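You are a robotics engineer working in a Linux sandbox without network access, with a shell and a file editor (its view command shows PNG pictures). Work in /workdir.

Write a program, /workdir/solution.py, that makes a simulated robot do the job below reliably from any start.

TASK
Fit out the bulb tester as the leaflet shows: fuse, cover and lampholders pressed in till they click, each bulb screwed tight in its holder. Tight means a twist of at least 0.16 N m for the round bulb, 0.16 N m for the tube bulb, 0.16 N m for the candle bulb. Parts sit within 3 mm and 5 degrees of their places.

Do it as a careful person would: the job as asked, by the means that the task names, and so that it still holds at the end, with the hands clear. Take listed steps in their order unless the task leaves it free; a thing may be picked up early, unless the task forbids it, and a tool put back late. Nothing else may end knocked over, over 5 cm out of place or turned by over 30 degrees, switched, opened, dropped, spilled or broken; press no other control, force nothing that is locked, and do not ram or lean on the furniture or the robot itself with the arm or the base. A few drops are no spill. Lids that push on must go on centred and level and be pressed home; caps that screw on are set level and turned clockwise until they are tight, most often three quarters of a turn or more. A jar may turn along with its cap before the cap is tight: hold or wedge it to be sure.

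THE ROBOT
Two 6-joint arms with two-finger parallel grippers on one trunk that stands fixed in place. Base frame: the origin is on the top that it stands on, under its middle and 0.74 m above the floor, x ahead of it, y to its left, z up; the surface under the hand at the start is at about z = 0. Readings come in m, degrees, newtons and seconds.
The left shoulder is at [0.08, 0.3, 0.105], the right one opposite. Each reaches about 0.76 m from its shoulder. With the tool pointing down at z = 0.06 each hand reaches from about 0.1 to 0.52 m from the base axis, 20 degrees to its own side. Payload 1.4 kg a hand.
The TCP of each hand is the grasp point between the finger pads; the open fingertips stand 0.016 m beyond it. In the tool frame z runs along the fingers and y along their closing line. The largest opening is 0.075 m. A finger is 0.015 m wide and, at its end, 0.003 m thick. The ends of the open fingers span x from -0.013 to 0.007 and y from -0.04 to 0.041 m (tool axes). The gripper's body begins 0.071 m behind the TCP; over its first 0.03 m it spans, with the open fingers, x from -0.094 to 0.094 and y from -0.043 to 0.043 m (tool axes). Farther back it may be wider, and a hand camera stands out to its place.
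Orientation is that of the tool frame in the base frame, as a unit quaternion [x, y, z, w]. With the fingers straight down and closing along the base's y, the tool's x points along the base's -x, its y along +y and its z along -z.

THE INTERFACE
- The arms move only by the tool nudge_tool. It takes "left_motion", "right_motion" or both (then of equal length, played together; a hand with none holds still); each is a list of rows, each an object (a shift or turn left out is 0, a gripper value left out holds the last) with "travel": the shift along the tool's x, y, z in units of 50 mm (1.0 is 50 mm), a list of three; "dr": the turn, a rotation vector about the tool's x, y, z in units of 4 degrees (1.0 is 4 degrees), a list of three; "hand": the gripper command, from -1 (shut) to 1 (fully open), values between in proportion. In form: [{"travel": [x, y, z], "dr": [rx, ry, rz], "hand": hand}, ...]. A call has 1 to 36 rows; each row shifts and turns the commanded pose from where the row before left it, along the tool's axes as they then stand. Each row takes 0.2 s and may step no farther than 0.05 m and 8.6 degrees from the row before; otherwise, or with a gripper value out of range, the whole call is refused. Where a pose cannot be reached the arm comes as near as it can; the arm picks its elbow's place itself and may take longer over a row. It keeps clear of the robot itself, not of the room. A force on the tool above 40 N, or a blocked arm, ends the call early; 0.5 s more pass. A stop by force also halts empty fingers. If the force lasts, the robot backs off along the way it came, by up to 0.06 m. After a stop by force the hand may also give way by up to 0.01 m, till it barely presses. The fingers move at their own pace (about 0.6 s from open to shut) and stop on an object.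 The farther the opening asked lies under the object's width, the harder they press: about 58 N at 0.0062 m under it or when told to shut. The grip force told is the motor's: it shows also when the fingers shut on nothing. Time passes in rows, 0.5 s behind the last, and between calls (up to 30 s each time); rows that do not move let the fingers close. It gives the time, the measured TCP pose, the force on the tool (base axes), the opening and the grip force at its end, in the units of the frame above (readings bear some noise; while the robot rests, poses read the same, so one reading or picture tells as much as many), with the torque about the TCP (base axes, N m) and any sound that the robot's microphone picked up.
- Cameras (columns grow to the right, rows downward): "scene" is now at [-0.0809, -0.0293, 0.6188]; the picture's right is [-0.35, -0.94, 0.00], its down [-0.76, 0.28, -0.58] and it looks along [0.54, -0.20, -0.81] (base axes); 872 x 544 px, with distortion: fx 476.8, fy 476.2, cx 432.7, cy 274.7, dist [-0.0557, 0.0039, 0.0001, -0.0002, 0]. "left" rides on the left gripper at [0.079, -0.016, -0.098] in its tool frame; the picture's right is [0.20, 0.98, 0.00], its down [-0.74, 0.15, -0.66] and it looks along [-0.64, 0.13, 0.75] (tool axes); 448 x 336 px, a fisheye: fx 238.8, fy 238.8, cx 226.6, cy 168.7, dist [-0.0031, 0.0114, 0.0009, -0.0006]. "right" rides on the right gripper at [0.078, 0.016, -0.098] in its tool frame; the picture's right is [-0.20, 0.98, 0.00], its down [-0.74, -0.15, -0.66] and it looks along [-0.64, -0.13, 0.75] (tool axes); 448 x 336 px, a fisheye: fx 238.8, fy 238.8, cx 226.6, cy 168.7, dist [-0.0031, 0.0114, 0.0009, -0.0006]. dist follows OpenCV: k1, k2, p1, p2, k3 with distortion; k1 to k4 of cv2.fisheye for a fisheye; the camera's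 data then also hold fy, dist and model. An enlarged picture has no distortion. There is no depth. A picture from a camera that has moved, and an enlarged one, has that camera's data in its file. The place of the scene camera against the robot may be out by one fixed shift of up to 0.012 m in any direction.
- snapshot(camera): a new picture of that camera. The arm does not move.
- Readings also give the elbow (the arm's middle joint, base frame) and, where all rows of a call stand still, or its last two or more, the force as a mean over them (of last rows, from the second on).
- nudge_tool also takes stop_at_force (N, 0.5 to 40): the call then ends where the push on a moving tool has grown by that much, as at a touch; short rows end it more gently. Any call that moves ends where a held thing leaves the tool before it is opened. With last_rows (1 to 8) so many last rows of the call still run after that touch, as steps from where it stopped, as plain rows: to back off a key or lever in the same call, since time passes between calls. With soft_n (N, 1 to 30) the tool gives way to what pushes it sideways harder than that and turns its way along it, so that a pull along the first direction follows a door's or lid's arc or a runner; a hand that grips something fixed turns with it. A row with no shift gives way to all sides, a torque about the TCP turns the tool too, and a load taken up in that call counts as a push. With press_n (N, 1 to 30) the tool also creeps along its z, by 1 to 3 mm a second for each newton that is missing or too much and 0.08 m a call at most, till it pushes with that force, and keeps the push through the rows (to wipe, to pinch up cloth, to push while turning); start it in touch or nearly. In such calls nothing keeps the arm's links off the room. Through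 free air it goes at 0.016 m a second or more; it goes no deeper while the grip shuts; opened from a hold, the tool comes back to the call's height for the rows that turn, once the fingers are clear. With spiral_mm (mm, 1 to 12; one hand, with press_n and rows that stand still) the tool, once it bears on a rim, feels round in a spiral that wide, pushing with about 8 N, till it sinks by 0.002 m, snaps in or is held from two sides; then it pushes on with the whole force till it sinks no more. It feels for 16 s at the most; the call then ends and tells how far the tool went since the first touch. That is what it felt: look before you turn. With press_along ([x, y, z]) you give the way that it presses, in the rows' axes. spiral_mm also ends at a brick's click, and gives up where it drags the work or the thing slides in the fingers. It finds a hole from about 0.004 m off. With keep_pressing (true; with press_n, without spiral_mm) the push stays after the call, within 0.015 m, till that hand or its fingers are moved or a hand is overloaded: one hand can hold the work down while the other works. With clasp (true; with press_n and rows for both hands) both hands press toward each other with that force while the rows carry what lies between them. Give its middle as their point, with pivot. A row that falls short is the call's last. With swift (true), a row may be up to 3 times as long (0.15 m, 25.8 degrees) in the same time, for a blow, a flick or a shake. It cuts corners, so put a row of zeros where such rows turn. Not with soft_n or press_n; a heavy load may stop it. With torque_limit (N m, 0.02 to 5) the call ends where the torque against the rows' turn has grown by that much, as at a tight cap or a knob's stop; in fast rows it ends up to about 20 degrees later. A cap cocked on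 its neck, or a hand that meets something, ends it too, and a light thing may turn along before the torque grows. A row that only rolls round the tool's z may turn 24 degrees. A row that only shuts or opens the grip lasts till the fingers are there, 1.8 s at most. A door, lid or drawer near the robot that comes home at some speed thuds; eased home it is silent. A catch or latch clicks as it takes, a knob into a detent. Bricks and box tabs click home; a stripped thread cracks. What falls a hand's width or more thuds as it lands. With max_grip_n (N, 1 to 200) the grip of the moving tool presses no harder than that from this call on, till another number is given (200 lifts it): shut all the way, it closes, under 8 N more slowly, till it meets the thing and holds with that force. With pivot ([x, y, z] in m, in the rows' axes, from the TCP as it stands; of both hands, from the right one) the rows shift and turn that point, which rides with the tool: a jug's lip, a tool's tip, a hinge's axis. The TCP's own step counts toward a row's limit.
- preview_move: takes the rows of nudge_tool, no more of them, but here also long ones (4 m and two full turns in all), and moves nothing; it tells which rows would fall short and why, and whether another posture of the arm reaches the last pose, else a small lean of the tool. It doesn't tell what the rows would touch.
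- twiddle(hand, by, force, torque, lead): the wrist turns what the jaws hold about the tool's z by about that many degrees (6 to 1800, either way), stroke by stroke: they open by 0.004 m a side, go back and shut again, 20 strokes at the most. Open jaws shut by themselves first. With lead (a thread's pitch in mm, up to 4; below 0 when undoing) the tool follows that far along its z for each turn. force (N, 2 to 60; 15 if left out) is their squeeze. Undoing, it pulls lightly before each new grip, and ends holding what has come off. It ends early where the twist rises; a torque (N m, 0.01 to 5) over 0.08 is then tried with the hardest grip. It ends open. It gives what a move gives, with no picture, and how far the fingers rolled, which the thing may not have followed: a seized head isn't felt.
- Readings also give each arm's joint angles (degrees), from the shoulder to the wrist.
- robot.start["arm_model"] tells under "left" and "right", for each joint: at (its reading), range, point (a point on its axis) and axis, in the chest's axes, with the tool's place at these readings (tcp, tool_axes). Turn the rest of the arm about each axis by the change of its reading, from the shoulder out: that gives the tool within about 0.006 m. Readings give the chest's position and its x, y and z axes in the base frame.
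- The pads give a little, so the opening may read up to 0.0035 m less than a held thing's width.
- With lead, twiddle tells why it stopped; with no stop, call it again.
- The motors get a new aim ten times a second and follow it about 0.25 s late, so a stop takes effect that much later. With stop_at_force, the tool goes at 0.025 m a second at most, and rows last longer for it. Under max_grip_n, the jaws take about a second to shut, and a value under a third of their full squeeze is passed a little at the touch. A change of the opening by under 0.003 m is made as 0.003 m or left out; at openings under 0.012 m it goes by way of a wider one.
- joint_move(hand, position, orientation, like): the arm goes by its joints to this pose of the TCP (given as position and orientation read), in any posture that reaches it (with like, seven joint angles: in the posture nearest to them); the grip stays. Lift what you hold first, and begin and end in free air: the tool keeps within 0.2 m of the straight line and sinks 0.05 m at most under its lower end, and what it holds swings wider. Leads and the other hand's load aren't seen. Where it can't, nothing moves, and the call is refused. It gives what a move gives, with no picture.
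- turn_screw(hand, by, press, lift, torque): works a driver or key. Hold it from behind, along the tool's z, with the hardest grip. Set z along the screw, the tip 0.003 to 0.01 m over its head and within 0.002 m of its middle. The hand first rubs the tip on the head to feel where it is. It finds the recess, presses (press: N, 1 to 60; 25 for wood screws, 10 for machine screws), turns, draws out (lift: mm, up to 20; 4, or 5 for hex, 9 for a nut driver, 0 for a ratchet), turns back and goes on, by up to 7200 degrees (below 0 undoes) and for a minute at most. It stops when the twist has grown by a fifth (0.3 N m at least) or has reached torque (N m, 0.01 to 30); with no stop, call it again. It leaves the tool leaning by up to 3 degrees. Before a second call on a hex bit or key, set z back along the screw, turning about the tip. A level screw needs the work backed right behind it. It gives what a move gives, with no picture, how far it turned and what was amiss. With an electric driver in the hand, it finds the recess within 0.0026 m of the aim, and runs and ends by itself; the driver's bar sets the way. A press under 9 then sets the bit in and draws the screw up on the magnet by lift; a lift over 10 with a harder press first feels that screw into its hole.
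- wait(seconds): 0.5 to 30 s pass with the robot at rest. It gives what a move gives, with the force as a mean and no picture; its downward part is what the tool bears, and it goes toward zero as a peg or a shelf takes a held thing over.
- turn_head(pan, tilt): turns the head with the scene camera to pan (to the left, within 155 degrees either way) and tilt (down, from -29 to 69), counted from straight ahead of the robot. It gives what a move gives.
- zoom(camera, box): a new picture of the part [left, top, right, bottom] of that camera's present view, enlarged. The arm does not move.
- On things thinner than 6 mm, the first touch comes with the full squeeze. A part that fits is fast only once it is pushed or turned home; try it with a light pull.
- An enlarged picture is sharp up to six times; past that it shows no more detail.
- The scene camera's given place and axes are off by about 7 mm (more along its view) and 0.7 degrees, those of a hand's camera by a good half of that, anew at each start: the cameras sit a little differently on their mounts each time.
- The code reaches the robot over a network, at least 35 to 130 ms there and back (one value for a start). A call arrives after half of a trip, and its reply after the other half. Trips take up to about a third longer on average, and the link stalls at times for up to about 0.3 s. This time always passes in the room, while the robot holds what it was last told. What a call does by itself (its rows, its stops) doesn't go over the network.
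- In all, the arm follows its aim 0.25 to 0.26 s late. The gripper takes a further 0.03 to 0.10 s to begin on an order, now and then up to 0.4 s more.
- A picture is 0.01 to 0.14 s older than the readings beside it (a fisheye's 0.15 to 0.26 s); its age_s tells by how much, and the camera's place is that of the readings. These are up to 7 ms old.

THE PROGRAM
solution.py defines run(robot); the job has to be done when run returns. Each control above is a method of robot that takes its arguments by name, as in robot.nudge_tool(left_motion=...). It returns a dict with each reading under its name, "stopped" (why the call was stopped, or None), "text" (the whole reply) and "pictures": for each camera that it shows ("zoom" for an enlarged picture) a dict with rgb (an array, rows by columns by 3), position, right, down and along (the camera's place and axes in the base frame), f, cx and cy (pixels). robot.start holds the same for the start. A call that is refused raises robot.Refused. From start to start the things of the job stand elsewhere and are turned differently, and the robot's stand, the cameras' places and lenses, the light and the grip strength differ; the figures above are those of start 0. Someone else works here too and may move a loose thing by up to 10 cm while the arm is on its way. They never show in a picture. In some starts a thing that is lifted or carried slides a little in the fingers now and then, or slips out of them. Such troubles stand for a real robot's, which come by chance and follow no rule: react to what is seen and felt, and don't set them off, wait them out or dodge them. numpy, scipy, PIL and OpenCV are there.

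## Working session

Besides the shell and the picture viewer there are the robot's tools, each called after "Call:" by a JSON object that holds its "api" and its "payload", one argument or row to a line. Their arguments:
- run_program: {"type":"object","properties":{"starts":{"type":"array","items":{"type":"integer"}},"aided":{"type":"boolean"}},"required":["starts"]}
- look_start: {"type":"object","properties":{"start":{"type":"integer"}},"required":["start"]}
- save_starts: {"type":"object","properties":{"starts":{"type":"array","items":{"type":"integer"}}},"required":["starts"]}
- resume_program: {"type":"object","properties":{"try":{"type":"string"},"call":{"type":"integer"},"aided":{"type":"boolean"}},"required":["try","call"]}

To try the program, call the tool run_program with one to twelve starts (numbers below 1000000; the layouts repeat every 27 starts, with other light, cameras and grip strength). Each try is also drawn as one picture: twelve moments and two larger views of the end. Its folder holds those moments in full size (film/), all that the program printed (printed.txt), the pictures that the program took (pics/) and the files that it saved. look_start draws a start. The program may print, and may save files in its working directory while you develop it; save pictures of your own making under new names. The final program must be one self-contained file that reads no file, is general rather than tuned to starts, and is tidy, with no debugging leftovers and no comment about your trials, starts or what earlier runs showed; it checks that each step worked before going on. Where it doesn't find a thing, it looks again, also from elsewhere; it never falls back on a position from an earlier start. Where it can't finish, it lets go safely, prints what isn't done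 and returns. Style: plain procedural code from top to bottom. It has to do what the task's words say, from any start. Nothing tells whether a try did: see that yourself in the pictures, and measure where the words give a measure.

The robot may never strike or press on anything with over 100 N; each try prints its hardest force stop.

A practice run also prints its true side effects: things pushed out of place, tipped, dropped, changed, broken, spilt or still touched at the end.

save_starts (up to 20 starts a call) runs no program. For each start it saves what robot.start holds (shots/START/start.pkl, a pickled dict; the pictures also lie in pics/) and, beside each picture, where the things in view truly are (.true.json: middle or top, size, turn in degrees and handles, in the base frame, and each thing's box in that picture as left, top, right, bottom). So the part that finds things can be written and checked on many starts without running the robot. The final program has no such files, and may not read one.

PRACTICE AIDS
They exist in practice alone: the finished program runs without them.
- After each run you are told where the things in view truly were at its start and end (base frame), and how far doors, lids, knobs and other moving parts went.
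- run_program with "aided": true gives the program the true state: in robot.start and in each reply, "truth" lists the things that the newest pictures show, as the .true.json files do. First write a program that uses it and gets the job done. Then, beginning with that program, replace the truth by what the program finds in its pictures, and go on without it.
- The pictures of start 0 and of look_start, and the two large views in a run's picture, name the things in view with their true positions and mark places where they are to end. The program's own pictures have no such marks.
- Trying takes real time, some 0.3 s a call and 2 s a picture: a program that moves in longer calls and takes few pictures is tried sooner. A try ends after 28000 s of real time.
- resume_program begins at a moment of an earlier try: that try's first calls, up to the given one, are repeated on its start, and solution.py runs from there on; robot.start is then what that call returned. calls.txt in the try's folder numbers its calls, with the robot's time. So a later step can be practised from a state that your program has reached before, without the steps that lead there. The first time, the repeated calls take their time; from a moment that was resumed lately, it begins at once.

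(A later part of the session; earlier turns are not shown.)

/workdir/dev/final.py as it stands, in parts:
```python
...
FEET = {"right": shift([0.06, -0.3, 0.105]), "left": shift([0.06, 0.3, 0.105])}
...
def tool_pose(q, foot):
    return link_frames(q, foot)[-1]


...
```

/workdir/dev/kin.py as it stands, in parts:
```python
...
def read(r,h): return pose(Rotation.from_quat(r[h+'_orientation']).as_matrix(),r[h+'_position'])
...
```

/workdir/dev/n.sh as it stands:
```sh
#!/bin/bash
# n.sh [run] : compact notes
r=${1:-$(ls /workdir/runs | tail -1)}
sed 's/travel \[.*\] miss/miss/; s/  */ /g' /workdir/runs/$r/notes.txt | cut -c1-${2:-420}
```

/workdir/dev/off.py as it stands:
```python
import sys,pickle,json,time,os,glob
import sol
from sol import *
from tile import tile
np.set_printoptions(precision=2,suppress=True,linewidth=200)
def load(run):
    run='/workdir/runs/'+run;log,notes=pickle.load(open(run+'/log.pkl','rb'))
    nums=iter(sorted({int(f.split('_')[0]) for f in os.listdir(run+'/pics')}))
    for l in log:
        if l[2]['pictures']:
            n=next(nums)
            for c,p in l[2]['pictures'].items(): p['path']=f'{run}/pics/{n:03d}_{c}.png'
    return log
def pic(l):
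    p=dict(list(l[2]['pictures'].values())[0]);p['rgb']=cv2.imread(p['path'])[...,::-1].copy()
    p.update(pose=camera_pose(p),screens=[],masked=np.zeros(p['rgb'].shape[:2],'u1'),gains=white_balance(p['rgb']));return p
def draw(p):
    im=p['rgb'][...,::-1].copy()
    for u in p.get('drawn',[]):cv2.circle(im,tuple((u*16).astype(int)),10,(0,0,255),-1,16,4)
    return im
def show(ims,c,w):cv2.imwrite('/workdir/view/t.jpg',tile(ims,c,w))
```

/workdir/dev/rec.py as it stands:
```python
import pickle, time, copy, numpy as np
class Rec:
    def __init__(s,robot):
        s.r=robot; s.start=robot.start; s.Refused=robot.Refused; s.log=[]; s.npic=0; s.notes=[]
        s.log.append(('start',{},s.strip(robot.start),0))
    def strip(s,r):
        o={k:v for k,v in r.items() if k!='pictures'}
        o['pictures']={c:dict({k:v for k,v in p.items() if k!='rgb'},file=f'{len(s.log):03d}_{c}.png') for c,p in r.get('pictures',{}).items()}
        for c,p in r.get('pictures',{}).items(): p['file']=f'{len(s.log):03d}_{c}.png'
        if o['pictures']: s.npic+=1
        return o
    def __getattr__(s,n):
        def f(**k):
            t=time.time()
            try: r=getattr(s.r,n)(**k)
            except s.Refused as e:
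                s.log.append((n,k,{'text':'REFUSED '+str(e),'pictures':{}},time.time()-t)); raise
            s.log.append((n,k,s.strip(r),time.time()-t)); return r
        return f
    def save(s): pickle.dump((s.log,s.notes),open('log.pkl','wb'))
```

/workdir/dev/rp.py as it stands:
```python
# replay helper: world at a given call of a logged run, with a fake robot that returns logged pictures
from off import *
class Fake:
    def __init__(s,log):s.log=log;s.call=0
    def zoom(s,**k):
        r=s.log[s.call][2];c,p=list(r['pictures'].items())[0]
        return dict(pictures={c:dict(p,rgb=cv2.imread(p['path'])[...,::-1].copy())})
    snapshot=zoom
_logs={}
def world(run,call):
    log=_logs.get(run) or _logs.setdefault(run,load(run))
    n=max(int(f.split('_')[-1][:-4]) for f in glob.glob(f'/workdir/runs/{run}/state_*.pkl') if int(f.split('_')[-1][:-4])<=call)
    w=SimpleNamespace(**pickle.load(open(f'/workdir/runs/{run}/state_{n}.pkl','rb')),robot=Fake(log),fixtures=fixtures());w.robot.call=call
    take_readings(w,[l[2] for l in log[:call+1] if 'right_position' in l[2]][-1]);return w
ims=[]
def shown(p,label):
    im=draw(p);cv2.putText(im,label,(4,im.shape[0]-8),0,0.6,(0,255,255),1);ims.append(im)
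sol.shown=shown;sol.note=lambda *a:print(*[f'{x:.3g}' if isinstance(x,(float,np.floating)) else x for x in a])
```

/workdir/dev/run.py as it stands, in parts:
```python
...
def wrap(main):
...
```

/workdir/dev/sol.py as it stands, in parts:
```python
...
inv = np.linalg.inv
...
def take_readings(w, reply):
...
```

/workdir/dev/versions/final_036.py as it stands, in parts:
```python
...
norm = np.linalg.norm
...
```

```bash
cd /workdir/dev; cat pv.py; ls ../runs/037_start147/fit | grep "^08[789]\|^10[0-3]"; python pv.py 037_start147 620 89 103; ./n.sh 037_start147 400 | grep "vs truth\|RANGED"; grep -h "awkward cartridge\|RANGED cartr" ../runs/03[0-5]*/notes.txt | cut -c1-150 | head -50
```

```text
# pv.py run width call... : tile raw pictures of these calls (fit overlay if there is one)
import sys;from off import *
run=sys.argv[1];log=load(run);ims=[];lab=[]
for c in sys.argv[3:]:
    f=sorted(glob.glob(f'/workdir/runs/{run}/fit/{int(c):03d}_*'))
    ims.append(cv2.imread(f[-1] if f else list(log[int(c)][2]['pictures'].values())[0]['path']));lab.append(c)
w=int(sys.argv[2]);cv2.imwrite('/workdir/view/t.jpg',tile(ims,min(len(ims),1600//w),w,lab))
089_069_cartridge.jpg
089_070_cartridge.jpg
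089_071_cartridge.jpg
103_072_cartridge.jpg
103_073_cartridge.jpg
103_074_cartridge.jpg
103_075_cartridge.jpg
103_076_cartridge.jpg
103_077_cartridge.jpg
103_078_cartridge.jpg
103_079_cartridge.jpg
103_080_cartridge.jpg
103_081_cartridge.jpg
[26 70s r130] vs truth whila [2 4 0] roubu [2 6 0] blala [ 2 4 -1] tubbu [3 5 0] brola [ 1 3 -1] canbu [1 7 1] carfu [1 7 0] leale [-1 6 2] bulbl [ 3 7 -1] fuscr [ 2 7 -1] fusco [2 5 0]
[112 212s r272] vs truth whila [2 4 0] roubu [2 6 0] blala [ 2 4 -1] tubbu [3 5 0] brola [ 1 3 -1] canbu [1 7 1] carfu [1 8 0] leale [0 6 2] bulbl [ 3 7 -1] fuscr [ 2 7 -1] fusco [2 5 0]
[120 229s r295] vs truth whila [2 4 0] roubu [2 6 0] blala [ 2 4 -1] tubbu [3 5 0] brola [ 1 3 -1] canbu [1 7 1] carfu [1 8 0] leale [-1 6 2] bulbl [ 3 7 -1] fuscr [ 2 7 -1] fusco [2 5 0]
[128 246s r318] vs truth whila [2 4 0] roubu [2 6 0] blala [ 2 4 -1] tubbu [3 5 0] brola [ 1 3 -1] canbu [1 7 1] carfu [1 8 0] leale [0 6 2] bulbl [ 3 7 -1] fuscr [ 2 7 -1] fusco [2 5 0]
[136 262s r339] vs truth whila [2 4 0] roubu [2 6 0] blala [ 2 4 -1] tubbu [3 5 0] brola [ 1 3 -1] canbu [1 7 1] carfu [1 8 0] leale [0 6 2] bulbl [ 3 7 -1] fuscr [ 2 7 -1] fusco [2 5 0]
[144 279s r361] vs truth whila [2 4 0] roubu [2 6 0] blala [ 2 4 -1] tubbu [3 5 0] brola [ 1 3 -1] canbu [1 7 1] carfu [1 8 0] leale [-1 6 2] bulbl [ 3 7 -1] fuscr [ 2 7 -1] fusco [2 5 0]
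[152 295s r383] vs truth whila [2 4 0] roubu [2 6 0] blala [ 2 4 -1] tubbu [3 5 0] brola [ 1 3 -1] canbu [1 7 1] carfu [0 8 0] leale [-1 6 2] bulbl [ 3 7 -1] fuscr [ 2 7 -1] fusco [2 5 0]
[75 124s r332] awkward cartridge fuse 4.22 [1.42] 37.8 at [-5.89  0.83  0.1 ] y up 0.0226
[75 128s r336] awkward cartridge fuse 2.8 [1.51] 10.2 at [ -1.7   -0.02 -16.82] y up -0.00366
[74 125s r345] awkward cartridge fuse 3.44 [2.04] 10.2 at [-3.1  -0.05 18.03] y up -0.0161
[75 134s r340] awkward cartridge fuse 1.7 [0.53] 10.1 at [-0.17 -0.73 -0.16] y up -0.0535
[99 176s r379] awkward cartridge fuse 0.645 [0.45] 10.1 at [-1.01 -3.16 16.65] y up 0.0162
[103 180s r385] awkward cartridge fuse 3.56 [1.74] 10.1 at [0.7  2.91 2.41] y up -0.0326
[75 128s r331] awkward cartridge fuse 2.54 [1.22] 38.9 at [-3.05 -0.63  0.16] y up -0.000642
[75 122s r343] awkward cartridge fuse 3.14 [2.06] 10.2 at [-3.5   0.03 -3.68] y up 0.00633
[75 121s r343] awkward cartridge fuse 1.79 [1.24] 37.7 at [-6.52  1.27  0.01] y up -0.00125
[77 135s r363] awkward cartridge fuse 1.77 [0.53] 38.8 at [-2.25  2.24 -0.47] y up 0.00268
[75 128s r387] awkward cartridge fuse 1.91 [1.28] 37.7 at [-6.76  1.67  0.02] y up 0.00457
[80 139s r402] awkward cartridge fuse 2.44 [1.25] 37.8 at [-6.93  0.75 -0.01] y up 0.000503
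[94 163s r426] awkward cartridge fuse 1.96 [0.25] 37.8 at [-4.57  3.42  0.07] y up -0.00631
[107 194s r472] awkward cartridge fuse 2.08 [0.37] 37.9 at [-4.19  4.66  0.14] y up 0.00368
[113 214s r486] awkward cartridge fuse 1.85 [0.08] 37.7 at [-3.52  1.69 -0.01] y up -0.0124
[76 136s r390] awkward cartridge fuse 1.56 [0.39] 38.9 at [-1.92 -1.93  0.43] y up 0.00202
[75 132s r371] awkward cartridge fuse 4.53 [1.74] 10.2 at [ -2.23  -0.32 -16.82] y up -0.135
[74 127s r371] awkward cartridge fuse 2.66 [1.27] 10.1 at [ -1.58  -0.02 -20.41] y up 0.00288
[97 214s r632] awkward cartridge fuse 6.15 [2.69] 10.2 at [-4.37 -0.88  5.14] y up -0.197
[152 334s r864] awkward cartridge fuse 3.71 [1.62] 10.1 at [ -2.38  -0.03 -17.81] y up 0.00193
[75 142s r428] awkward cartridge fuse 1.56 [0.52] 10.2 at [-0.37  0.08 -2.13] y up 0.207
[99 187s r525] awkward cartridge fuse 4 [2.28] 10.1 at [-3.32 -0.05 19.91] y up 0.0122
[75 138s r417] awkward cartridge fuse 1.78 [0.31] 37.9 at [-2.61  0.13  0.  ] y up 0.000349
[75 134s r406] awkward cartridge fuse 2.06 [1.35] 37.8 at [-6.02 -2.26 -0.07] y up 0.00699
[80 143s r415] RANGED cartridge fuse -5.54 0.652 0.949
[80 143s r417] awkward cartridge fuse 2.36 [0.36] 37.9 at [-4.3  -5.29 -0.18] y up -0.0158
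[105 190s r511] awkward cartridge fuse 2.01 [1.24] 37.7 at [-6.55  2.48  0.04] y up -0.00184
[109 208s r525] RANGED cartridge fuse -4.69 0.639 0.974
[109 208s r526] awkward cartridge fuse 2.43 [1.26] 37.7 at [-5.07 -2.63  0.05] y up 0.0162
[128 236s r552] awkward cartridge fuse 3.64 [2.4] 10.1 at [ -3.75  -0.04 -17.73] y up -0.00985
[134 244s r583] awkward cartridge fuse 2.79 [1.31] 38.9 at [-4.23  0.94 -0.23] y up 0.0177
[74 134s r390] awkward cartridge fuse 1.69 [1.2] 37.6 at [-6.53  0.54 -0.02] y up -0.00264
[100 184s r499] awkward cartridge fuse 3.19 [1.16] 37.7 at [-6.33  1.22 -0.02] y up 0.000946
[75 135s r411] awkward cartridge fuse 1.75 [0.46] 38.9 at [-1.85 -1.63  0.32] y up -0.00743
[74 133s r395] awkward cartridge fuse 4.63 [1.29] 37.8 at [-4.49  0.37  0.07] y up 0.0249
[92 163s r419] awkward cartridge fuse 5.65 [1.54] 38.9 at [-4.22  1.63 -0.22] y up 0.0284
[105 193s r515] awkward cartridge fuse 7.16 [2.93] 38.6 at [-4.73 -0.51  0.54] y up 0.115
[134 257s r595] awkward cartridge fuse 13.9 [3.57] 10.1 at [-3.98  3.    1.91] y up 0.601
[142 275s r627] awkward cartridge fuse 14.2 [3.56] 10.1 at [-3.82 -2.85 13.95] y up 0.594
[150 292s r655] awkward cartridge fuse 15.8 [3.78] 10.2 at [-4.01 -3.23 -3.32] y up -0.626
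[158 309s r689] awkward cartridge fuse 14.7 [3.48] 10.1 at [-4.54  3.21 15.31] y up 0.577
[166 325s r736] awkward cartridge fuse 13.8 [3.] 10.1 at [-3.52 -2.58 14.2 ] y up 0.59
[75 134s r401] awkward cartridge fuse 1.25 [0.19] 37.7 at [-2.35 -1.29 -0.02] y up 0.00169
[121 209s r538] awkward cartridge fuse 1.12 [0.19] 37.7 at [-3.04 -4.05 -0.03] y up 0.00628
[75 135s r413] awkward cartridge fuse 3.87 [2.04] 10.1 at [-3.14 -0.01 17.77] y up -0.00262
[74 123s r345] awkward cartridge fuse 1.55 [0.39] 38.9 at [-2.11 -2.4   0.51] y up 0.000731
[96 166s r419] awkward cartridge fuse 4.79 [2.25] 38.2 at [-5.92  2.17  0.08] y up 0.0296
[74 124s r341] awkward cartridge fuse 1.57 [1.17] 37.6 at [-6.05  1.91  0.  ] y up 0.00414
[74 127s r343] awkward cartridge fuse 4 [2.24] 10.1 at [-3.46  0.05 17.81] y up 0.0127
[78 141s r413] awkward cartridge fuse 6.01 [2.6] 10.2 at [-4.13 -0.89  5.01] y up -0.213
```

View /workdir/view/t.jpg

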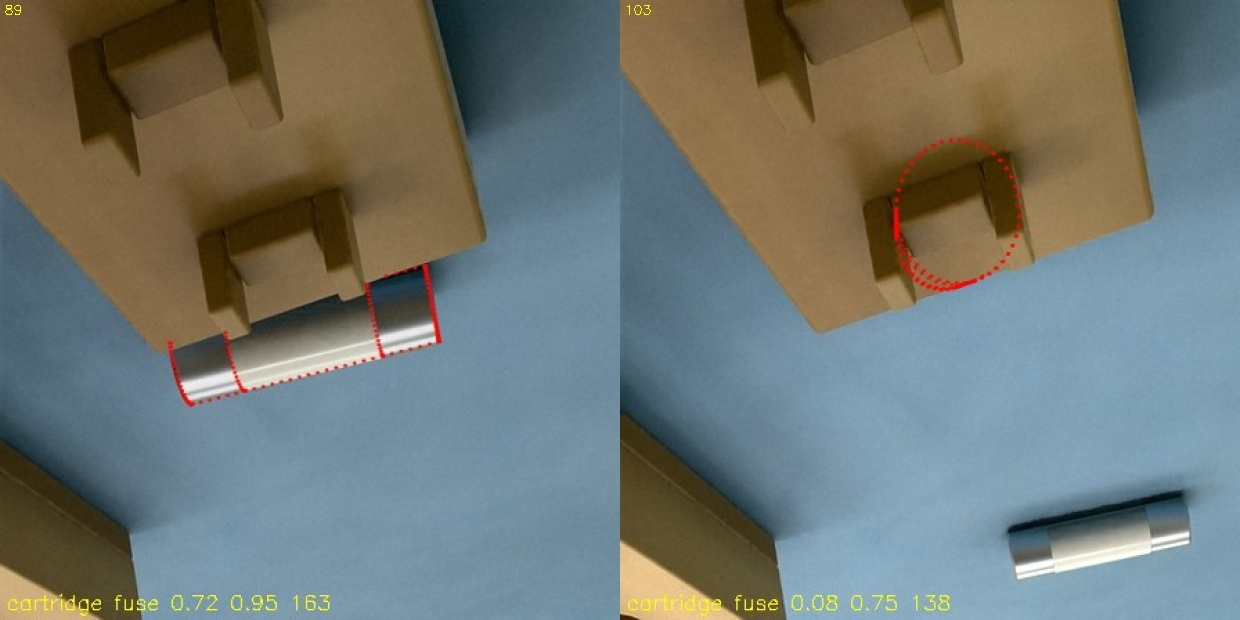

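```bash
cd /workdir; sed -n 88,98p runs/037_start147/calls.txt; cat > solution.py <<'EOF'
import sys; sys.path.insert(0,'/workdir/dev')
from run import *
import sol
def main(robot):
    p=robot.zoom(camera='right',box=[150,90,310,230])
    print([t for t in p['truth'] if 'fuse' in t['name']])
    p=robot.snapshot(camera='right')
    r=robot.nudge_tool(right_motion=[{'hand':-1}]+[{'travel':[0,0,0]}]*2,max_grip_n=45)
    print(r['right_gripper_width'])
    p=robot.zoom(camera='right',box=[150,90,310,230])
    print([t for t in p['truth'] if 'cartr' in t['name']])
run=wrap(main)
EOF
```

```text
88 163.8 s snapshot
89 164.3 s zoom
90 167.6 s nudge_tool
91 169.2 s nudge_tool
92 170.4 s nudge_tool
93 172.0 s nudge_tool
94 173.3 s nudge_tool
95 174.9 s nudge_tool
96 177.1 s nudge_tool
97 178.3 s nudge_tool
98 179.7 s nudge_tool
```

Call:
{"api": "resume_program", "payload": {
  "try": "037_start147",
  "call": 95,
  "aided": true
}}

```text
start 147: the program ran to its end; ended at 177 s after 4 calls; force stops 0; side effects: none; picture: runs/038_start147/film.png
truly, at the start (base frame, m): white lampholder middle [0.233, -0.331, 0.022], turned 29.0 degrees; round bulb middle [0.471, -0.212, 0.019], turned -82.0 degrees; black lampholder middle [0.241, -0.241, 0.022], turned -5.0 degrees; tube bulb middle [0.398, -0.288, 0.014], turned -70.0 degrees; brown lampholder middle [0.067, -0.145, 0.015], turned -18.0 degrees; candle bulb middle [0.585, -0.286, 0.017], turned -100.0 degrees; cartridge fuse middle [0.681, -0.137, 0.005], turned -99.0 degrees; leaflet middle [0.402, 0.154, 0.133], turned 13.0 degrees; bulb block middle [0.64, -0.22, 0.012], turned 0.0 degrees; fuse cradle middle [0.63, -0.13, 0.012], turned 0.0 degrees
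truly, at the end (base frame, m): round bulb middle [0.471, -0.212, 0.019], turned -82.0 degrees; black lampholder middle [0.241, -0.241, 0.022], turned -5.0 degrees; brown lampholder middle [0.067, -0.145, 0.015], turned -18.0 degrees; candle bulb middle [0.585, -0.286, 0.017], turned -100.0 degrees; cartridge fuse middle [0.767, -0.131, 0.005], turned -100.0 degrees; fuse cradle middle [0.63, -0.13, 0.012], turned 0.0 degrees; bulb block middle [0.64, -0.22, 0.012], turned 0.0 degrees; leaflet middle [0.402, 0.154, 0.133], turned 13.0 degrees
[{'name': 'cartridge fuse', 'centre': [0.767, -0.131, 0.005], 'size': [0.038, 0.01, 0.01], 'yaw': -100.0, 'tilt': 135, 'foot_top_z': [-0.002, 0.012]}, {'name': 'fuse cradle', 'centre': [0.63, -0.13, 0.012], 'size': [0.06, 0.044, 0.023], 'yaw': 0.0, 'tilt': 0, 'foot_top_z': [0.0, 0.023]}]
0.0
[{'name': 'cartridge fuse', 'centre': [0.767, -0.131, 0.005], 'size': [0.038, 0.01, 0.01], 'yaw': -100.0, 'tilt': 135, 'foot_top_z': [-0.002, 0.012]}]
```

```bash
cd /workdir; cat > solution.py <<'EOF'
import sys; sys.path.insert(0,'/workdir/dev')
from run import *
import sol
def main(robot):
    p=robot.zoom(camera='right',box=[110,60,350,280])
    print([t for t in p['truth'] if 'cartr' in t['name']])
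    robot.wait(seconds=1)
    p=robot.snapshot(camera='right')
    print([t for t in p['truth'] if 'cartr' in t['name']])
run=wrap(main)
EOF
cd dev; cat > /tmp/q.py <<'EOF'
import sys; sys.path.insert(0,'/workdir/dev')
from rp import *
log=load('037_start147')
print([t for t in log[89][2]['truth'] if 'cartr' in t['name']])
w=world('037_start147',89)
F=w.things['cartridge fuse'];print(F.round(4))
for c in range(86,98):
    if 'right_position' in log[c][2]:
        take_readings(w,log[c][2]);print(c,w.arm.tool[:3,3]*1000,w.arm.opening,'fuse in tool',(inv(w.arm.tool)@F)[:3,3]*1000,log[c][2]['right_force'],np.degrees(w.arm.read),np.degrees(w.arm.q))
EOF
python /tmp/q.py
```

```text
[{'name': 'cartridge fuse', 'centre': [0.681, -0.137, 0.005], 'size': [0.038, 0.01, 0.01], 'yaw': -99.0, 'tilt': 0, 'foot_top_z': [0.0, 0.01]}]
[[ 0.    0.99 -0.13  0.68]
 [ 0.01 -0.13 -0.99 -0.13]
 [-1.    0.   -0.01  0.  ]
 [ 0.    0.    0.    1.  ]]
86 [ 648.14 -127.24   81.97] 0.0499 fuse in tool [25.88 -0.34 80.15] [4.9, 2.3, 1.5] [17.73 55.65 38.98 44.65 12.79 18.74] [17.83 56.64 39.06 46.27 15.61 21.16]
87 [ 648.03 -127.35   81.49] 0.0499 fuse in tool [25.51 -0.04 79.85] [1.0, 0.4, 0.4] [17.76 55.62 39.13 44.56 12.91 18.73] [17.86 56.62 39.21 46.18 15.73 21.15]
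90 [ 648.11 -128.94   41.77] 0.0499 fuse in tool [-1.33  1.62 50.04] [0.5, -0.1, -1.7] [17.25 54.69 49.66 35.19 11.25 17.51] [17.35 55.69 49.74 36.81 14.08 19.92]
91 [ 661.42 -131.34   43.65] 0.0499 fuse in tool [11.46  2.08 42.35] [0.8, -0.2, 0.4] [16.59 56.45 46.92 33.99 10.74 16.34] [16.69 57.45 47.   35.64 13.57 18.76]
92 [ 658.94 -131.61   33.69] 0.0499 fuse in tool [ 2.24  3.14 36.75] [-1.0, -0.1, 0.3] [16.61 57.06 47.49 33.93 10.65 16.38] [16.71 58.06 47.57 35.56 13.48 18.8 ]
93 [ 668.29 -130.73   28.81] 0.0499 fuse in tool [ 6.02  1.53 26.88] [-2.1, -0.9, -0.2] [16.4  60.33 42.57 35.18 10.54 16.3 ] [16.5  61.34 42.65 36.82 13.37 18.72]
94 [ 668.5  -130.73   26.25] 0.0499 fuse in tool [ 4.3   1.67 24.87] [-2.3, -0.3, -0.5] [16.4  61.03 41.62 35.81 10.55 16.33] [16.5  62.05 41.7  37.44 13.38 18.74]
95 [ 676.06 -132.28   18.01] 0.0499 fuse in tool [ 4.65  2.79 13.61] [-2.9, -0.3, 0.3] [16.04 63.84 38.19 36.14 10.41 16.11] [16.14 64.86 38.27 37.78 13.24 18.53]
96 [ 675.96 -132.68   16.95] 0.0 fuse in tool [ 3.84  3.29 12.89] [0.7, -0.4, 0.3] [16.04 64.32 37.37 36.78 10.52 15.98] [16.14 65.34 37.45 38.41 13.35 18.4 ]
97 [ 676.55 -132.27   19.25] 0.0 fuse in tool [ 5.8   2.78 14.21] [0.1, 0.5, -0.6] [16.11 64.61 36.31 37.47 10.69 15.97] [16.21 65.64 36.39 39.1  13.52 18.39]
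```

Call:
{"api": "resume_program", "payload": {
  "try": "037_start147",
  "call": 92,
  "aided": true
}}

```text
start 147: the program ran to its end; ended at 172 s after 3 calls; force stops 0; side effects: none; picture: runs/039_start147/film.png
truly, at the start (base frame, m): white lampholder middle [0.233, -0.331, 0.022], turned 29.0 degrees; round bulb middle [0.471, -0.212, 0.019], turned -82.0 degrees; black lampholder middle [0.241, -0.241, 0.022], turned -5.0 degrees; tube bulb middle [0.398, -0.288, 0.014], turned -70.0 degrees; brown lampholder middle [0.067, -0.145, 0.015], turned -18.0 degrees; candle bulb middle [0.585, -0.286, 0.017], turned -100.0 degrees; cartridge fuse middle [0.681, -0.137, 0.005], turned -99.0 degrees; leaflet middle [0.402, 0.154, 0.133], turned 13.0 degrees; bulb block middle [0.64, -0.22, 0.012], turned 0.0 degrees; fuse cradle middle [0.63, -0.13, 0.012], turned 0.0 degrees
truly, at the end (base frame, m): round bulb middle [0.471, -0.212, 0.019], turned -82.0 degrees; black lampholder middle [0.241, -0.241, 0.022], turned -5.0 degrees; tube bulb middle [0.398, -0.288, 0.014], turned -70.0 degrees; brown lampholder middle [0.067, -0.145, 0.015], turned -18.0 degrees; candle bulb middle [0.585, -0.286, 0.017], turned -100.0 degrees; cartridge fuse middle [0.767, -0.131, 0.005], turned -100.0 degrees; fuse cradle middle [0.63, -0.13, 0.012], turned 0.0 degrees; bulb block middle [0.64, -0.22, 0.012], turned 0.0 degrees; leaflet middle [0.402, 0.154, 0.133], turned 13.0 degrees
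[{'name': 'cartridge fuse', 'centre': [0.767, -0.131, 0.005], 'size': [0.038, 0.01, 0.01], 'yaw': -100.0, 'tilt': 135, 'foot_top_z': [-0.002, 0.012]}]
[{'name': 'cartridge fuse', 'centre': [0.767, -0.131, 0.005], 'size': [0.038, 0.01, 0.01], 'yaw': -100.0, 'tilt': 135, 'foot_top_z': [-0.002, 0.012]}]
```

```bash
cd /workdir/dev; ./n.sh 034_start93 200 | awk -F'[[ ]' '$2>=74 && $2<=134' | grep -v "\] path"; cat > /tmp/q.py <<'EOF'
import sys; sys.path.insert(0,'/workdir/dev')
from rp import *
for run in ('034_start93','029_start12','033_start58'):
    log=load(run);last=None;print(run)
    for c,l in enumerate(log[:170]):
        for t in l[2].get('truth') or []:
            if 'cartr' in t['name'] and (t['centre'],t['tilt'])!=last: last=(t['centre'],t['tilt']);print(c,t['centre'],t['yaw'],t['tilt'])
EOF
python /tmp/q.py
cat > ../solution.py <<'EOF'
import sys; sys.path.insert(0,'/workdir/dev')
from run import *
import sol
from off import load
def main(robot):
    rows=load('037_start147')[90][1]['right_motion']
    for r in rows:
        a=robot.nudge_tool(right_motion=[r])
        p=robot.snapshot(camera='right')
        print(a['right_position'],[(t['centre'],t['tilt']) for t in p['truth'] if 'cartr' in t['name']])
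run=wrap(main)
EOF
```

```text
[74 133s r391] tester 0.884 709 [0.45 1.02 0.15 4.97 1.98 1.47]
[74 133s r392] errors [ 0.14 0.55 0.01 0.94 2.9 2.44 -0. 0.02 -0. 0.63 0.74 0.15] [ 11.6 1.75 0.44 -0.59 -13.32 24.22 2.9 3.4 -2.61 3.68 -4.93 3.3 2.66 -0.93 -1.54] 
[74 133s r392] SAVED 74
[74 133s r395] awkward cartridge fuse 4.63 [1.29] 37.8 at [-4.49 0.37 0.07] y up 0.0249
[74 133s r396] plan cartridge fuse stop 51 cost 7.86 3.2 0.375 tilts [41.81 12.46] [-1. -1.]
[76 141s r401] miss [ 0.66 -2.65 -4.08] [-0.16 0.71 0.24]
[79 142s r405] inspect hand cartridge fuse 0.711 0.711 0.86 172 45.7 False
[79 142s r405] hand sees cartridge fuse [ 1.19 -4.08 0.48] [-0.43 -0.29 -1.6 ]
[80 145s r407] miss [1.04 0.69 6.32] [ 0.28 -0.83 -0.55]
[81 147s r408] miss [-0.74 -0.34 -5.41] [-0.25 0.55 -0.01]
[82 148s r408] miss [-0.05 0. 0.03] [-0.09 0.19 0.18]
[83 150s r409] miss [-1.54 0.11 -0.01] [0.05 0.26 0.11]
[84 151s r410] miss [0.23 1.46 3.23] [ 0.03 -0.35 0.11]
[85 152s r411] miss [0.35 0.16 0.54] [ 0.08 -0.25 -0. ]
[86 154s r412] miss [-0.86 -2.24 -3.76] [-0.16 0.4 0.04]
[87 155s r413] miss [-0.47 -1.42 -0.96] [-0.16 0.5 0.04]
[88 156s r414] miss [ 0.32 0.29 -0.32] [ 0.16 -0.03 -0.21]
[89 158s r415] jaws 0.4 0 None
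[89 158s r415] SETBACK fit_part the grip on the cartridge fuse missed
[92 163s r418] miss [0.99 0.51 5.17] [ 0.31 -0.55 -0.15]
[92 163s r418] SAVED 92
[92 163s r419] awkward cartridge fuse 5.65 [1.54] 38.9 at [-4.22 1.63 -0.22] y up 0.0284
[92 163s r420] plan cartridge fuse stop 8 cost 8.86 3.92 0.67 tilts [41.09 41.05] [-1. -1.]
[93 166s r422] miss [ 0.84 0.04 -4.7 ] [-0.23 0.15 0.47]
[96 168s r450] FREE FIT 0.158 31 0.706 101 [ 657.59 -120.19 14.22] -0.56
[96 168s r450] inspect hand cartridge fuse -0.00201 -0.00201 0.158 31 6.11 False
[96 168s r450] SETBACK fit_part the cartridge fuse is not where it was
[98 177s r455] SAVED 98
[100 186s r461] miss [-1.89 2.57 2.01] [-0.58 -0.14 -0.3 ]
[101 186s r485] FREE FIT 0.386 78 0.484 91 [480.39 -94.12 52.51] -0.724
[101 186s r485] inspect scene cartridge fuse 0.09 0.149 0.386 78 31 False
[104 193s r494] overview -25 0.874 754
[105 193s r513] inspect scene cartridge fuse 0.787 0.787 0.916 197 61.5 False
[105 193s r513] vs truth whila [10 2 0] roubu [8 6 0] blala [8 2 0] tubbu [9 5 0] brola [ 6 0 -1] canbu [9 8 0] carfu [ 4 10 1] leale [1 5 3] bulbl [8 9 0] fuscr [ 7 9 -1] fusco [10 1 0]
[105 193s r515] awkward cartridge fuse 7.16 [2.93] 38.6 at [-4.73 -0.51 0.54] y up 0.115
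[105 193s r517] plan cartridge fuse stop 23 cost 8.69 3.88 0.607 tilts [49.92 5.45] [-1. -1.]
[108 213s r526] miss [-3.21 7.05 -5.39] [-0.16 0.19 -0.03]
[111 214s r530] inspect hand cartridge fuse 0.721 0.721 0.963 207 67.7 False
[111 214s r530] hand sees cartridge fuse [ 1.57 -1.07 0.23] [0.33 0.12 0.49]
[112 217s r532] miss [2.34 0.29 6.55] [ 0.38 -0.67 0.14]
[113 219s r533] miss [ 0.54 -3.78 -8.47] [-0.48 0.72 0.3 ]
[114 221s r534] miss [0.88 0.57 2.99] [-0.03 -0.08 -0.26]
[115 222s r535] miss [-0.75 -0.73 -3.03] [-0.37 0.41 -0.01]
[116 223s r536] miss [-0.74 -0.61 -0.1 ] [-0.07 -0.01 0.1 ]
[117 225s r537] miss [-0.41 -0.11 -2.9 ] [0.05 0.46 0.18]
[118 226s r538] miss [-0.51 -0.11 -2.48] [ 0.07 0.21 -0.19]
[119 228s r540] jaws 37.1 45.4 None
[120 230s r541] miss [1.24 2.42 5.71] [ 0.34 -0.68 -0.09]
[121 230s r542] held 0.993 146 [-0.84 0.07 0.69] [-0.1 0.1 -0.32]
[122 231s r544] INJECT cartridge fuse [717.37 -89.18 74.76]
[125 236s r547] SETBACK fit_part the cartridge fuse slipped out of the fingers
[127 239s r548] SAVED 127
[129 249s r555] miss [0.51 1.74 1.36] [-0.65 0.1 0.05]
[130 249s r570] FREE FIT 0.407 81 0.579 66 [ 476.57 -104.01 41.79] 0.101
[130 249s r570] inspect scene cartridge fuse 0.09 0.152 0.407 81 33.8 False
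[133 257s r581] overview -25 0.873 753
[134 257s r594] inspect scene cartridge fuse 0.788 0.788 0.884 190 58.9 False
[134 257s r594] vs truth whila [10 2 0] roubu [8 6 0] blala [8 2 0] tubbu [9 5 0] brola [ 6 0 -1] canbu [9 8 0] carfu [ 5 11 0] leale [1 5 2] bulbl [8 9 0] fuscr [ 7 9 -1] fusco [10 1 0]
[134 257s r595] awkward cartridge fuse 13.9 [3.57] 10.1 at [-3.98 3. 1.91] y up 0.601
[134 257s r595] SETBACK fit_part no way to grip the cartridge fuse
034_start93
0 [0.681, -0.137, 0.005] -99.0 0
80 [0.697, -0.076, 0.005] -99.0 69
119 [0.698, -0.074, 0.005] -99.0 65
120 [0.695, -0.077, 0.022] -99.0 65
122 [0.722, -0.097, 0.061] -102.0 59
123 [0.721, -0.098, 0.005] -102.0 57
029_start12
0 [0.681, -0.137, 0.005] -99.0 0
85 [0.686, -0.137, 0.005] -98.0 47
86 [0.687, -0.137, 0.005] -98.0 61
87 [0.687, -0.137, 0.005] -98.0 60
88 [0.682, -0.138, 0.008] -93.0 19
89 [0.736, -0.15, 0.005] -90.0 103
033_start58
0 [0.638, -0.317, 0.005] 29.0 0
89 [0.638, -0.317, 0.005] 29.0 2
90 [0.629, -0.301, 0.005] 29.0 158
125 [0.633, -0.299, 0.005] 30.0 153
126 [0.63, -0.302, 0.03] 29.0 153
128 [0.314, -0.554, 0.03] -145.0 176
129 [0.316, -0.558, 0.014] -144.0 175
130 [0.315, -0.558, 0.009] -144.0 175
131 [0.316, -0.557, 0.005] -144.0 175
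135 [0.316, -0.558, 0.005] -144.0 174
146 [0.317, -0.559, 0.005] -144.0 171
147 [0.317, -0.557, 0.021] -144.0 170
149 [0.466, -0.198, 0.079] 135.0 170
150 [0.464, -0.197, 0.069] 135.0 171
153 [0.467, -0.199, 0.059] 135.0 171
154 [0.468, -0.2, 0.062] 135.0 170
155 [0.468, -0.2, 0.064] 135.0 170
156 [0.467, -0.199, 0.062] 135.0 170
157 [0.468, -0.199, 0.06] 135.0 170
158 [0.467, -0.198, 0.057] 135.0 170
159 [0.467, -0.198, 0.052] 135.0 170
162 [0.467, -0.198, 0.052] 135.0 171
163 [0.467, -0.197, 0.052] 135.0 171
164 [0.467, -0.198, 0.052] 135.0 171
```

Call:
{"api": "resume_program", "payload": {
  "try": "037_start147",
  "call": 89,
  "aided": true
}}

```text
start 147: the program ran to its end; ended at 170 s after 12 calls; force stops 0; side effects: none; picture: runs/040_start147/film.png
truly, at the start (base frame, m): white lampholder middle [0.233, -0.331, 0.022], turned 29.0 degrees; round bulb middle [0.471, -0.212, 0.019], turned -82.0 degrees; black lampholder middle [0.241, -0.241, 0.022], turned -5.0 degrees; tube bulb middle [0.398, -0.288, 0.014], turned -70.0 degrees; brown lampholder middle [0.067, -0.145, 0.015], turned -18.0 degrees; candle bulb middle [0.585, -0.286, 0.017], turned -100.0 degrees; cartridge fuse middle [0.681, -0.137, 0.005], turned -99.0 degrees; leaflet middle [0.402, 0.154, 0.133], turned 13.0 degrees; bulb block middle [0.64, -0.22, 0.012], turned 0.0 degrees; fuse cradle middle [0.63, -0.13, 0.012], turned 0.0 degrees
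truly, at the end (base frame, m): round bulb middle [0.471, -0.212, 0.019], turned -82.0 degrees; black lampholder middle [0.241, -0.241, 0.022], turned -5.0 degrees; tube bulb middle [0.398, -0.288, 0.014], turned -70.0 degrees; brown lampholder middle [0.067, -0.145, 0.015], turned -18.0 degrees; candle bulb middle [0.585, -0.286, 0.017], turned -100.0 degrees; cartridge fuse middle [0.767, -0.131, 0.005], turned -100.0 degrees; fuse cradle middle [0.63, -0.13, 0.012], turned 0.0 degrees; bulb block middle [0.64, -0.22, 0.012], turned 0.0 degrees; leaflet middle [0.402, 0.154, 0.133], turned 13.0 degrees
[0.6493, -0.1355, 0.0813] [([0.681, -0.137, 0.005], 0)]
[0.6479, -0.1367, 0.0659] [([0.681, -0.137, 0.005], 0)]
[0.6487, -0.1368, 0.0544] [([0.735, -0.13, 0.005], 166)]
[0.6497, -0.1377, 0.0488] [([0.767, -0.131, 0.005], 135)]
[0.6496, -0.1366, 0.0455] [([0.767, -0.131, 0.005], 135)]
[0.6499, -0.1375, 0.0459] [([0.767, -0.131, 0.005], 135)]
```

```bash
cd /workdir; cp dev/versions/final_036.py solution.py; cd dev; cat > t25.py <<'EOF'
from rp import *
import os
n=0
for r in sorted(glob.glob('/workdir/runs/02[89]*')+glob.glob('/workdir/runs/03[03457]*')):
    run=r.split('/')[-1]
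    if not os.path.exists(r+'/log.pkl'):continue
    n+=1
    log=load(run);first={};seen=set()
    for c,l in enumerate(log):
        if 'right_gripper_width' in l[2]: force=l[2]['right_finger_force'];tcp=np.array(l[2]['right_position'])
        for t in l[2].get('truth') or []:
            p=np.array(t['centre']);f=first.setdefault(t['name'],p)
            if t['name'] not in seen and norm(p-f)>0.012:
                seen.add(t['name'])
                if force<5 and abs(p[2]-f[2])<0.006:
                    S=np.array([.06,-.3]);print(run,int(run.split('start')[1])%27,c,t['name'],f[:2],'->',p[:2],'moved %.0f'%(norm(p-f)*1000),'reach %.0f -> %.0f'%(norm(f[:2]-S)*1000-20,norm(p[:2]-S)*1000-20))
print(n)
EOF
python t25.py
```

```text
028_start1 1 77 cartridge fuse [ 0.27 -0.31] -> [ 0.25 -0.41] moved 100 reach 187 -> 200
028_start2 2 160 black lampholder [0.2  0.11] -> [0.19 0.17] moved 61 reach 413 -> 465
029_start11 11 191 black lampholder [ 0.15 -0.1 ] -> [ 0.2  -0.18] moved 89 reach 194 -> 162
029_start12 12 89 cartridge fuse [ 0.68 -0.14] -> [ 0.74 -0.15] moved 57 reach 622 -> 672
029_start7 7 381 tube bulb [ 0.5  -0.55] -> [ 0.49 -0.5 ] moved 54 reach 486 -> 449
030_start23 23 77 cartridge fuse [ 0.53 -0.35] -> [ 0.45 -0.4 ] moved 90 reach 450 -> 386
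033_start56 2 76 cartridge fuse [ 0.34 -0.29] -> [ 0.27 -0.27] moved 73 reach 262 -> 196
033_start58 4 90 cartridge fuse [ 0.64 -0.32] -> [ 0.63 -0.3 ] moved 18 reach 558 -> 549
034_start100 19 189 candle bulb [ 0.42 -0.34] -> [ 0.42 -0.38] moved 42 reach 346 -> 353
034_start90 9 501 candle bulb [ 0.25 -0.22] -> [ 0.24 -0.2 ] moved 15 reach 183 -> 188
034_start93 12 80 cartridge fuse [ 0.68 -0.14] -> [ 0.7  -0.08] moved 63 reach 622 -> 655
035_start113 5 155 white lampholder [ 0.12 -0.1 ] -> [ 0.04 -0.14] moved 92 reach 188 -> 141
035_start117 9 183 black lampholder [ 0.21 -0.1 ] -> [ 0.26 -0.05] moved 79 reach 226 -> 305
035_start122 14 176 black lampholder [ 0.15 -0.22] -> [ 0.15 -0.28] moved 62 reach 104 -> 75
035_start130 22 136 fuse cover [ 0.07 -0.09] -> [ 0.01 -0.15] moved 88 reach 192 -> 134
037_start147 12 90 cartridge fuse [ 0.68 -0.14] -> [ 0.77 -0.13] moved 86 reach 622 -> 707
72
```

```bash
cd /workdir/dev; cat > t26.py <<'EOF'
from rp import *
import re,os
rows=[]
for r in sorted(glob.glob('/workdir/runs/03[3457]*')):
    if not os.path.exists(r+'/notes.txt'):continue
    L=open(r+'/notes.txt').read().splitlines();prev=None
    for i,l in enumerate(L):
        m=re.match(r'\[(\d+) .*\] travel \[(.*?)\] miss \[(.*?)\] \[(.*?)\]',l)
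        if not m: prev=None;continue
        q=np.radians(np.array(m[2].split(),float));miss=np.array(m[3].split(),float)
        p=tool_pose(q,FEET['right'])[:3,3]*1000;tgt=p+miss
        if prev is not None and norm(tgt-prev[0])<0.3:
            rows.append((norm(p[:2]-[60,-300]),*prev[1],*miss,prev[2]));k=prev[2]+1
        else:k=0
        prev=(tgt,miss,k)
R=np.array(rows);print(len(R))
for lo,hi in ((0,300),(300,400),(400,500),(500,600),(600,800)):
  for kk in (0,1):
    s=R[(R[:,0]>lo)&(R[:,0]<=hi)&((R[:,7]>0)==kk)]
    print(lo,kk,len(s),*[f'{a}: sd0 {s[:,1+i].std():.2f} sd1 {s[:,4+i].std():.2f} slope {np.polyfit(s[:,1+i],s[:,4+i],1)[0]:.2f} |' for i,a in enumerate('xyz')])
EOF
python t26.py
```

```text
1776
0 0 267 x: sd0 1.28 sd1 0.74 slope 0.15 | y: sd0 1.32 sd1 0.87 slope 0.22 | z: sd0 1.63 sd1 0.94 slope 0.12 |
0 1 76 x: sd0 1.42 sd1 1.26 slope 0.62 | y: sd0 1.34 sd1 0.95 slope 0.57 | z: sd0 1.40 sd1 1.14 slope 0.57 |
300 0 746 x: sd0 1.08 sd1 0.60 slope 0.01 | y: sd0 0.99 sd1 0.55 slope 0.11 | z: sd0 1.71 sd1 0.96 slope 0.10 |
300 1 254 x: sd0 0.84 sd1 0.57 slope 0.18 | y: sd0 0.66 sd1 0.48 slope 0.06 | z: sd0 1.24 sd1 0.88 slope 0.22 |
400 0 129 x: sd0 1.09 sd1 0.61 slope 0.06 | y: sd0 1.10 sd1 0.66 slope -0.07 | z: sd0 3.00 sd1 1.38 slope 0.03 |
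400 1 66 x: sd0 0.80 sd1 0.65 slope -0.15 | y: sd0 0.90 sd1 0.73 slope -0.13 | z: sd0 2.03 sd1 1.39 slope 0.16 |
500 0 99 x: sd0 1.23 sd1 0.87 slope -0.03 | y: sd0 1.25 sd1 0.80 slope -0.18 | z: sd0 3.28 sd1 2.05 slope -0.02 |
500 1 55 x: sd0 1.28 sd1 1.05 slope 0.27 | y: sd0 1.06 sd1 0.75 slope 0.17 | z: sd0 3.05 sd1 2.46 slope 0.10 |
600 0 53 x: sd0 1.24 sd1 0.89 slope -0.35 | y: sd0 1.24 sd1 0.67 slope -0.02 | z: sd0 3.15 sd1 2.59 slope 0.14 |
600 1 31 x: sd0 1.20 sd1 0.94 slope 0.50 | y: sd0 0.83 sd1 0.57 slope 0.13 | z: sd0 3.29 sd1 2.67 slope 0.39 |
```

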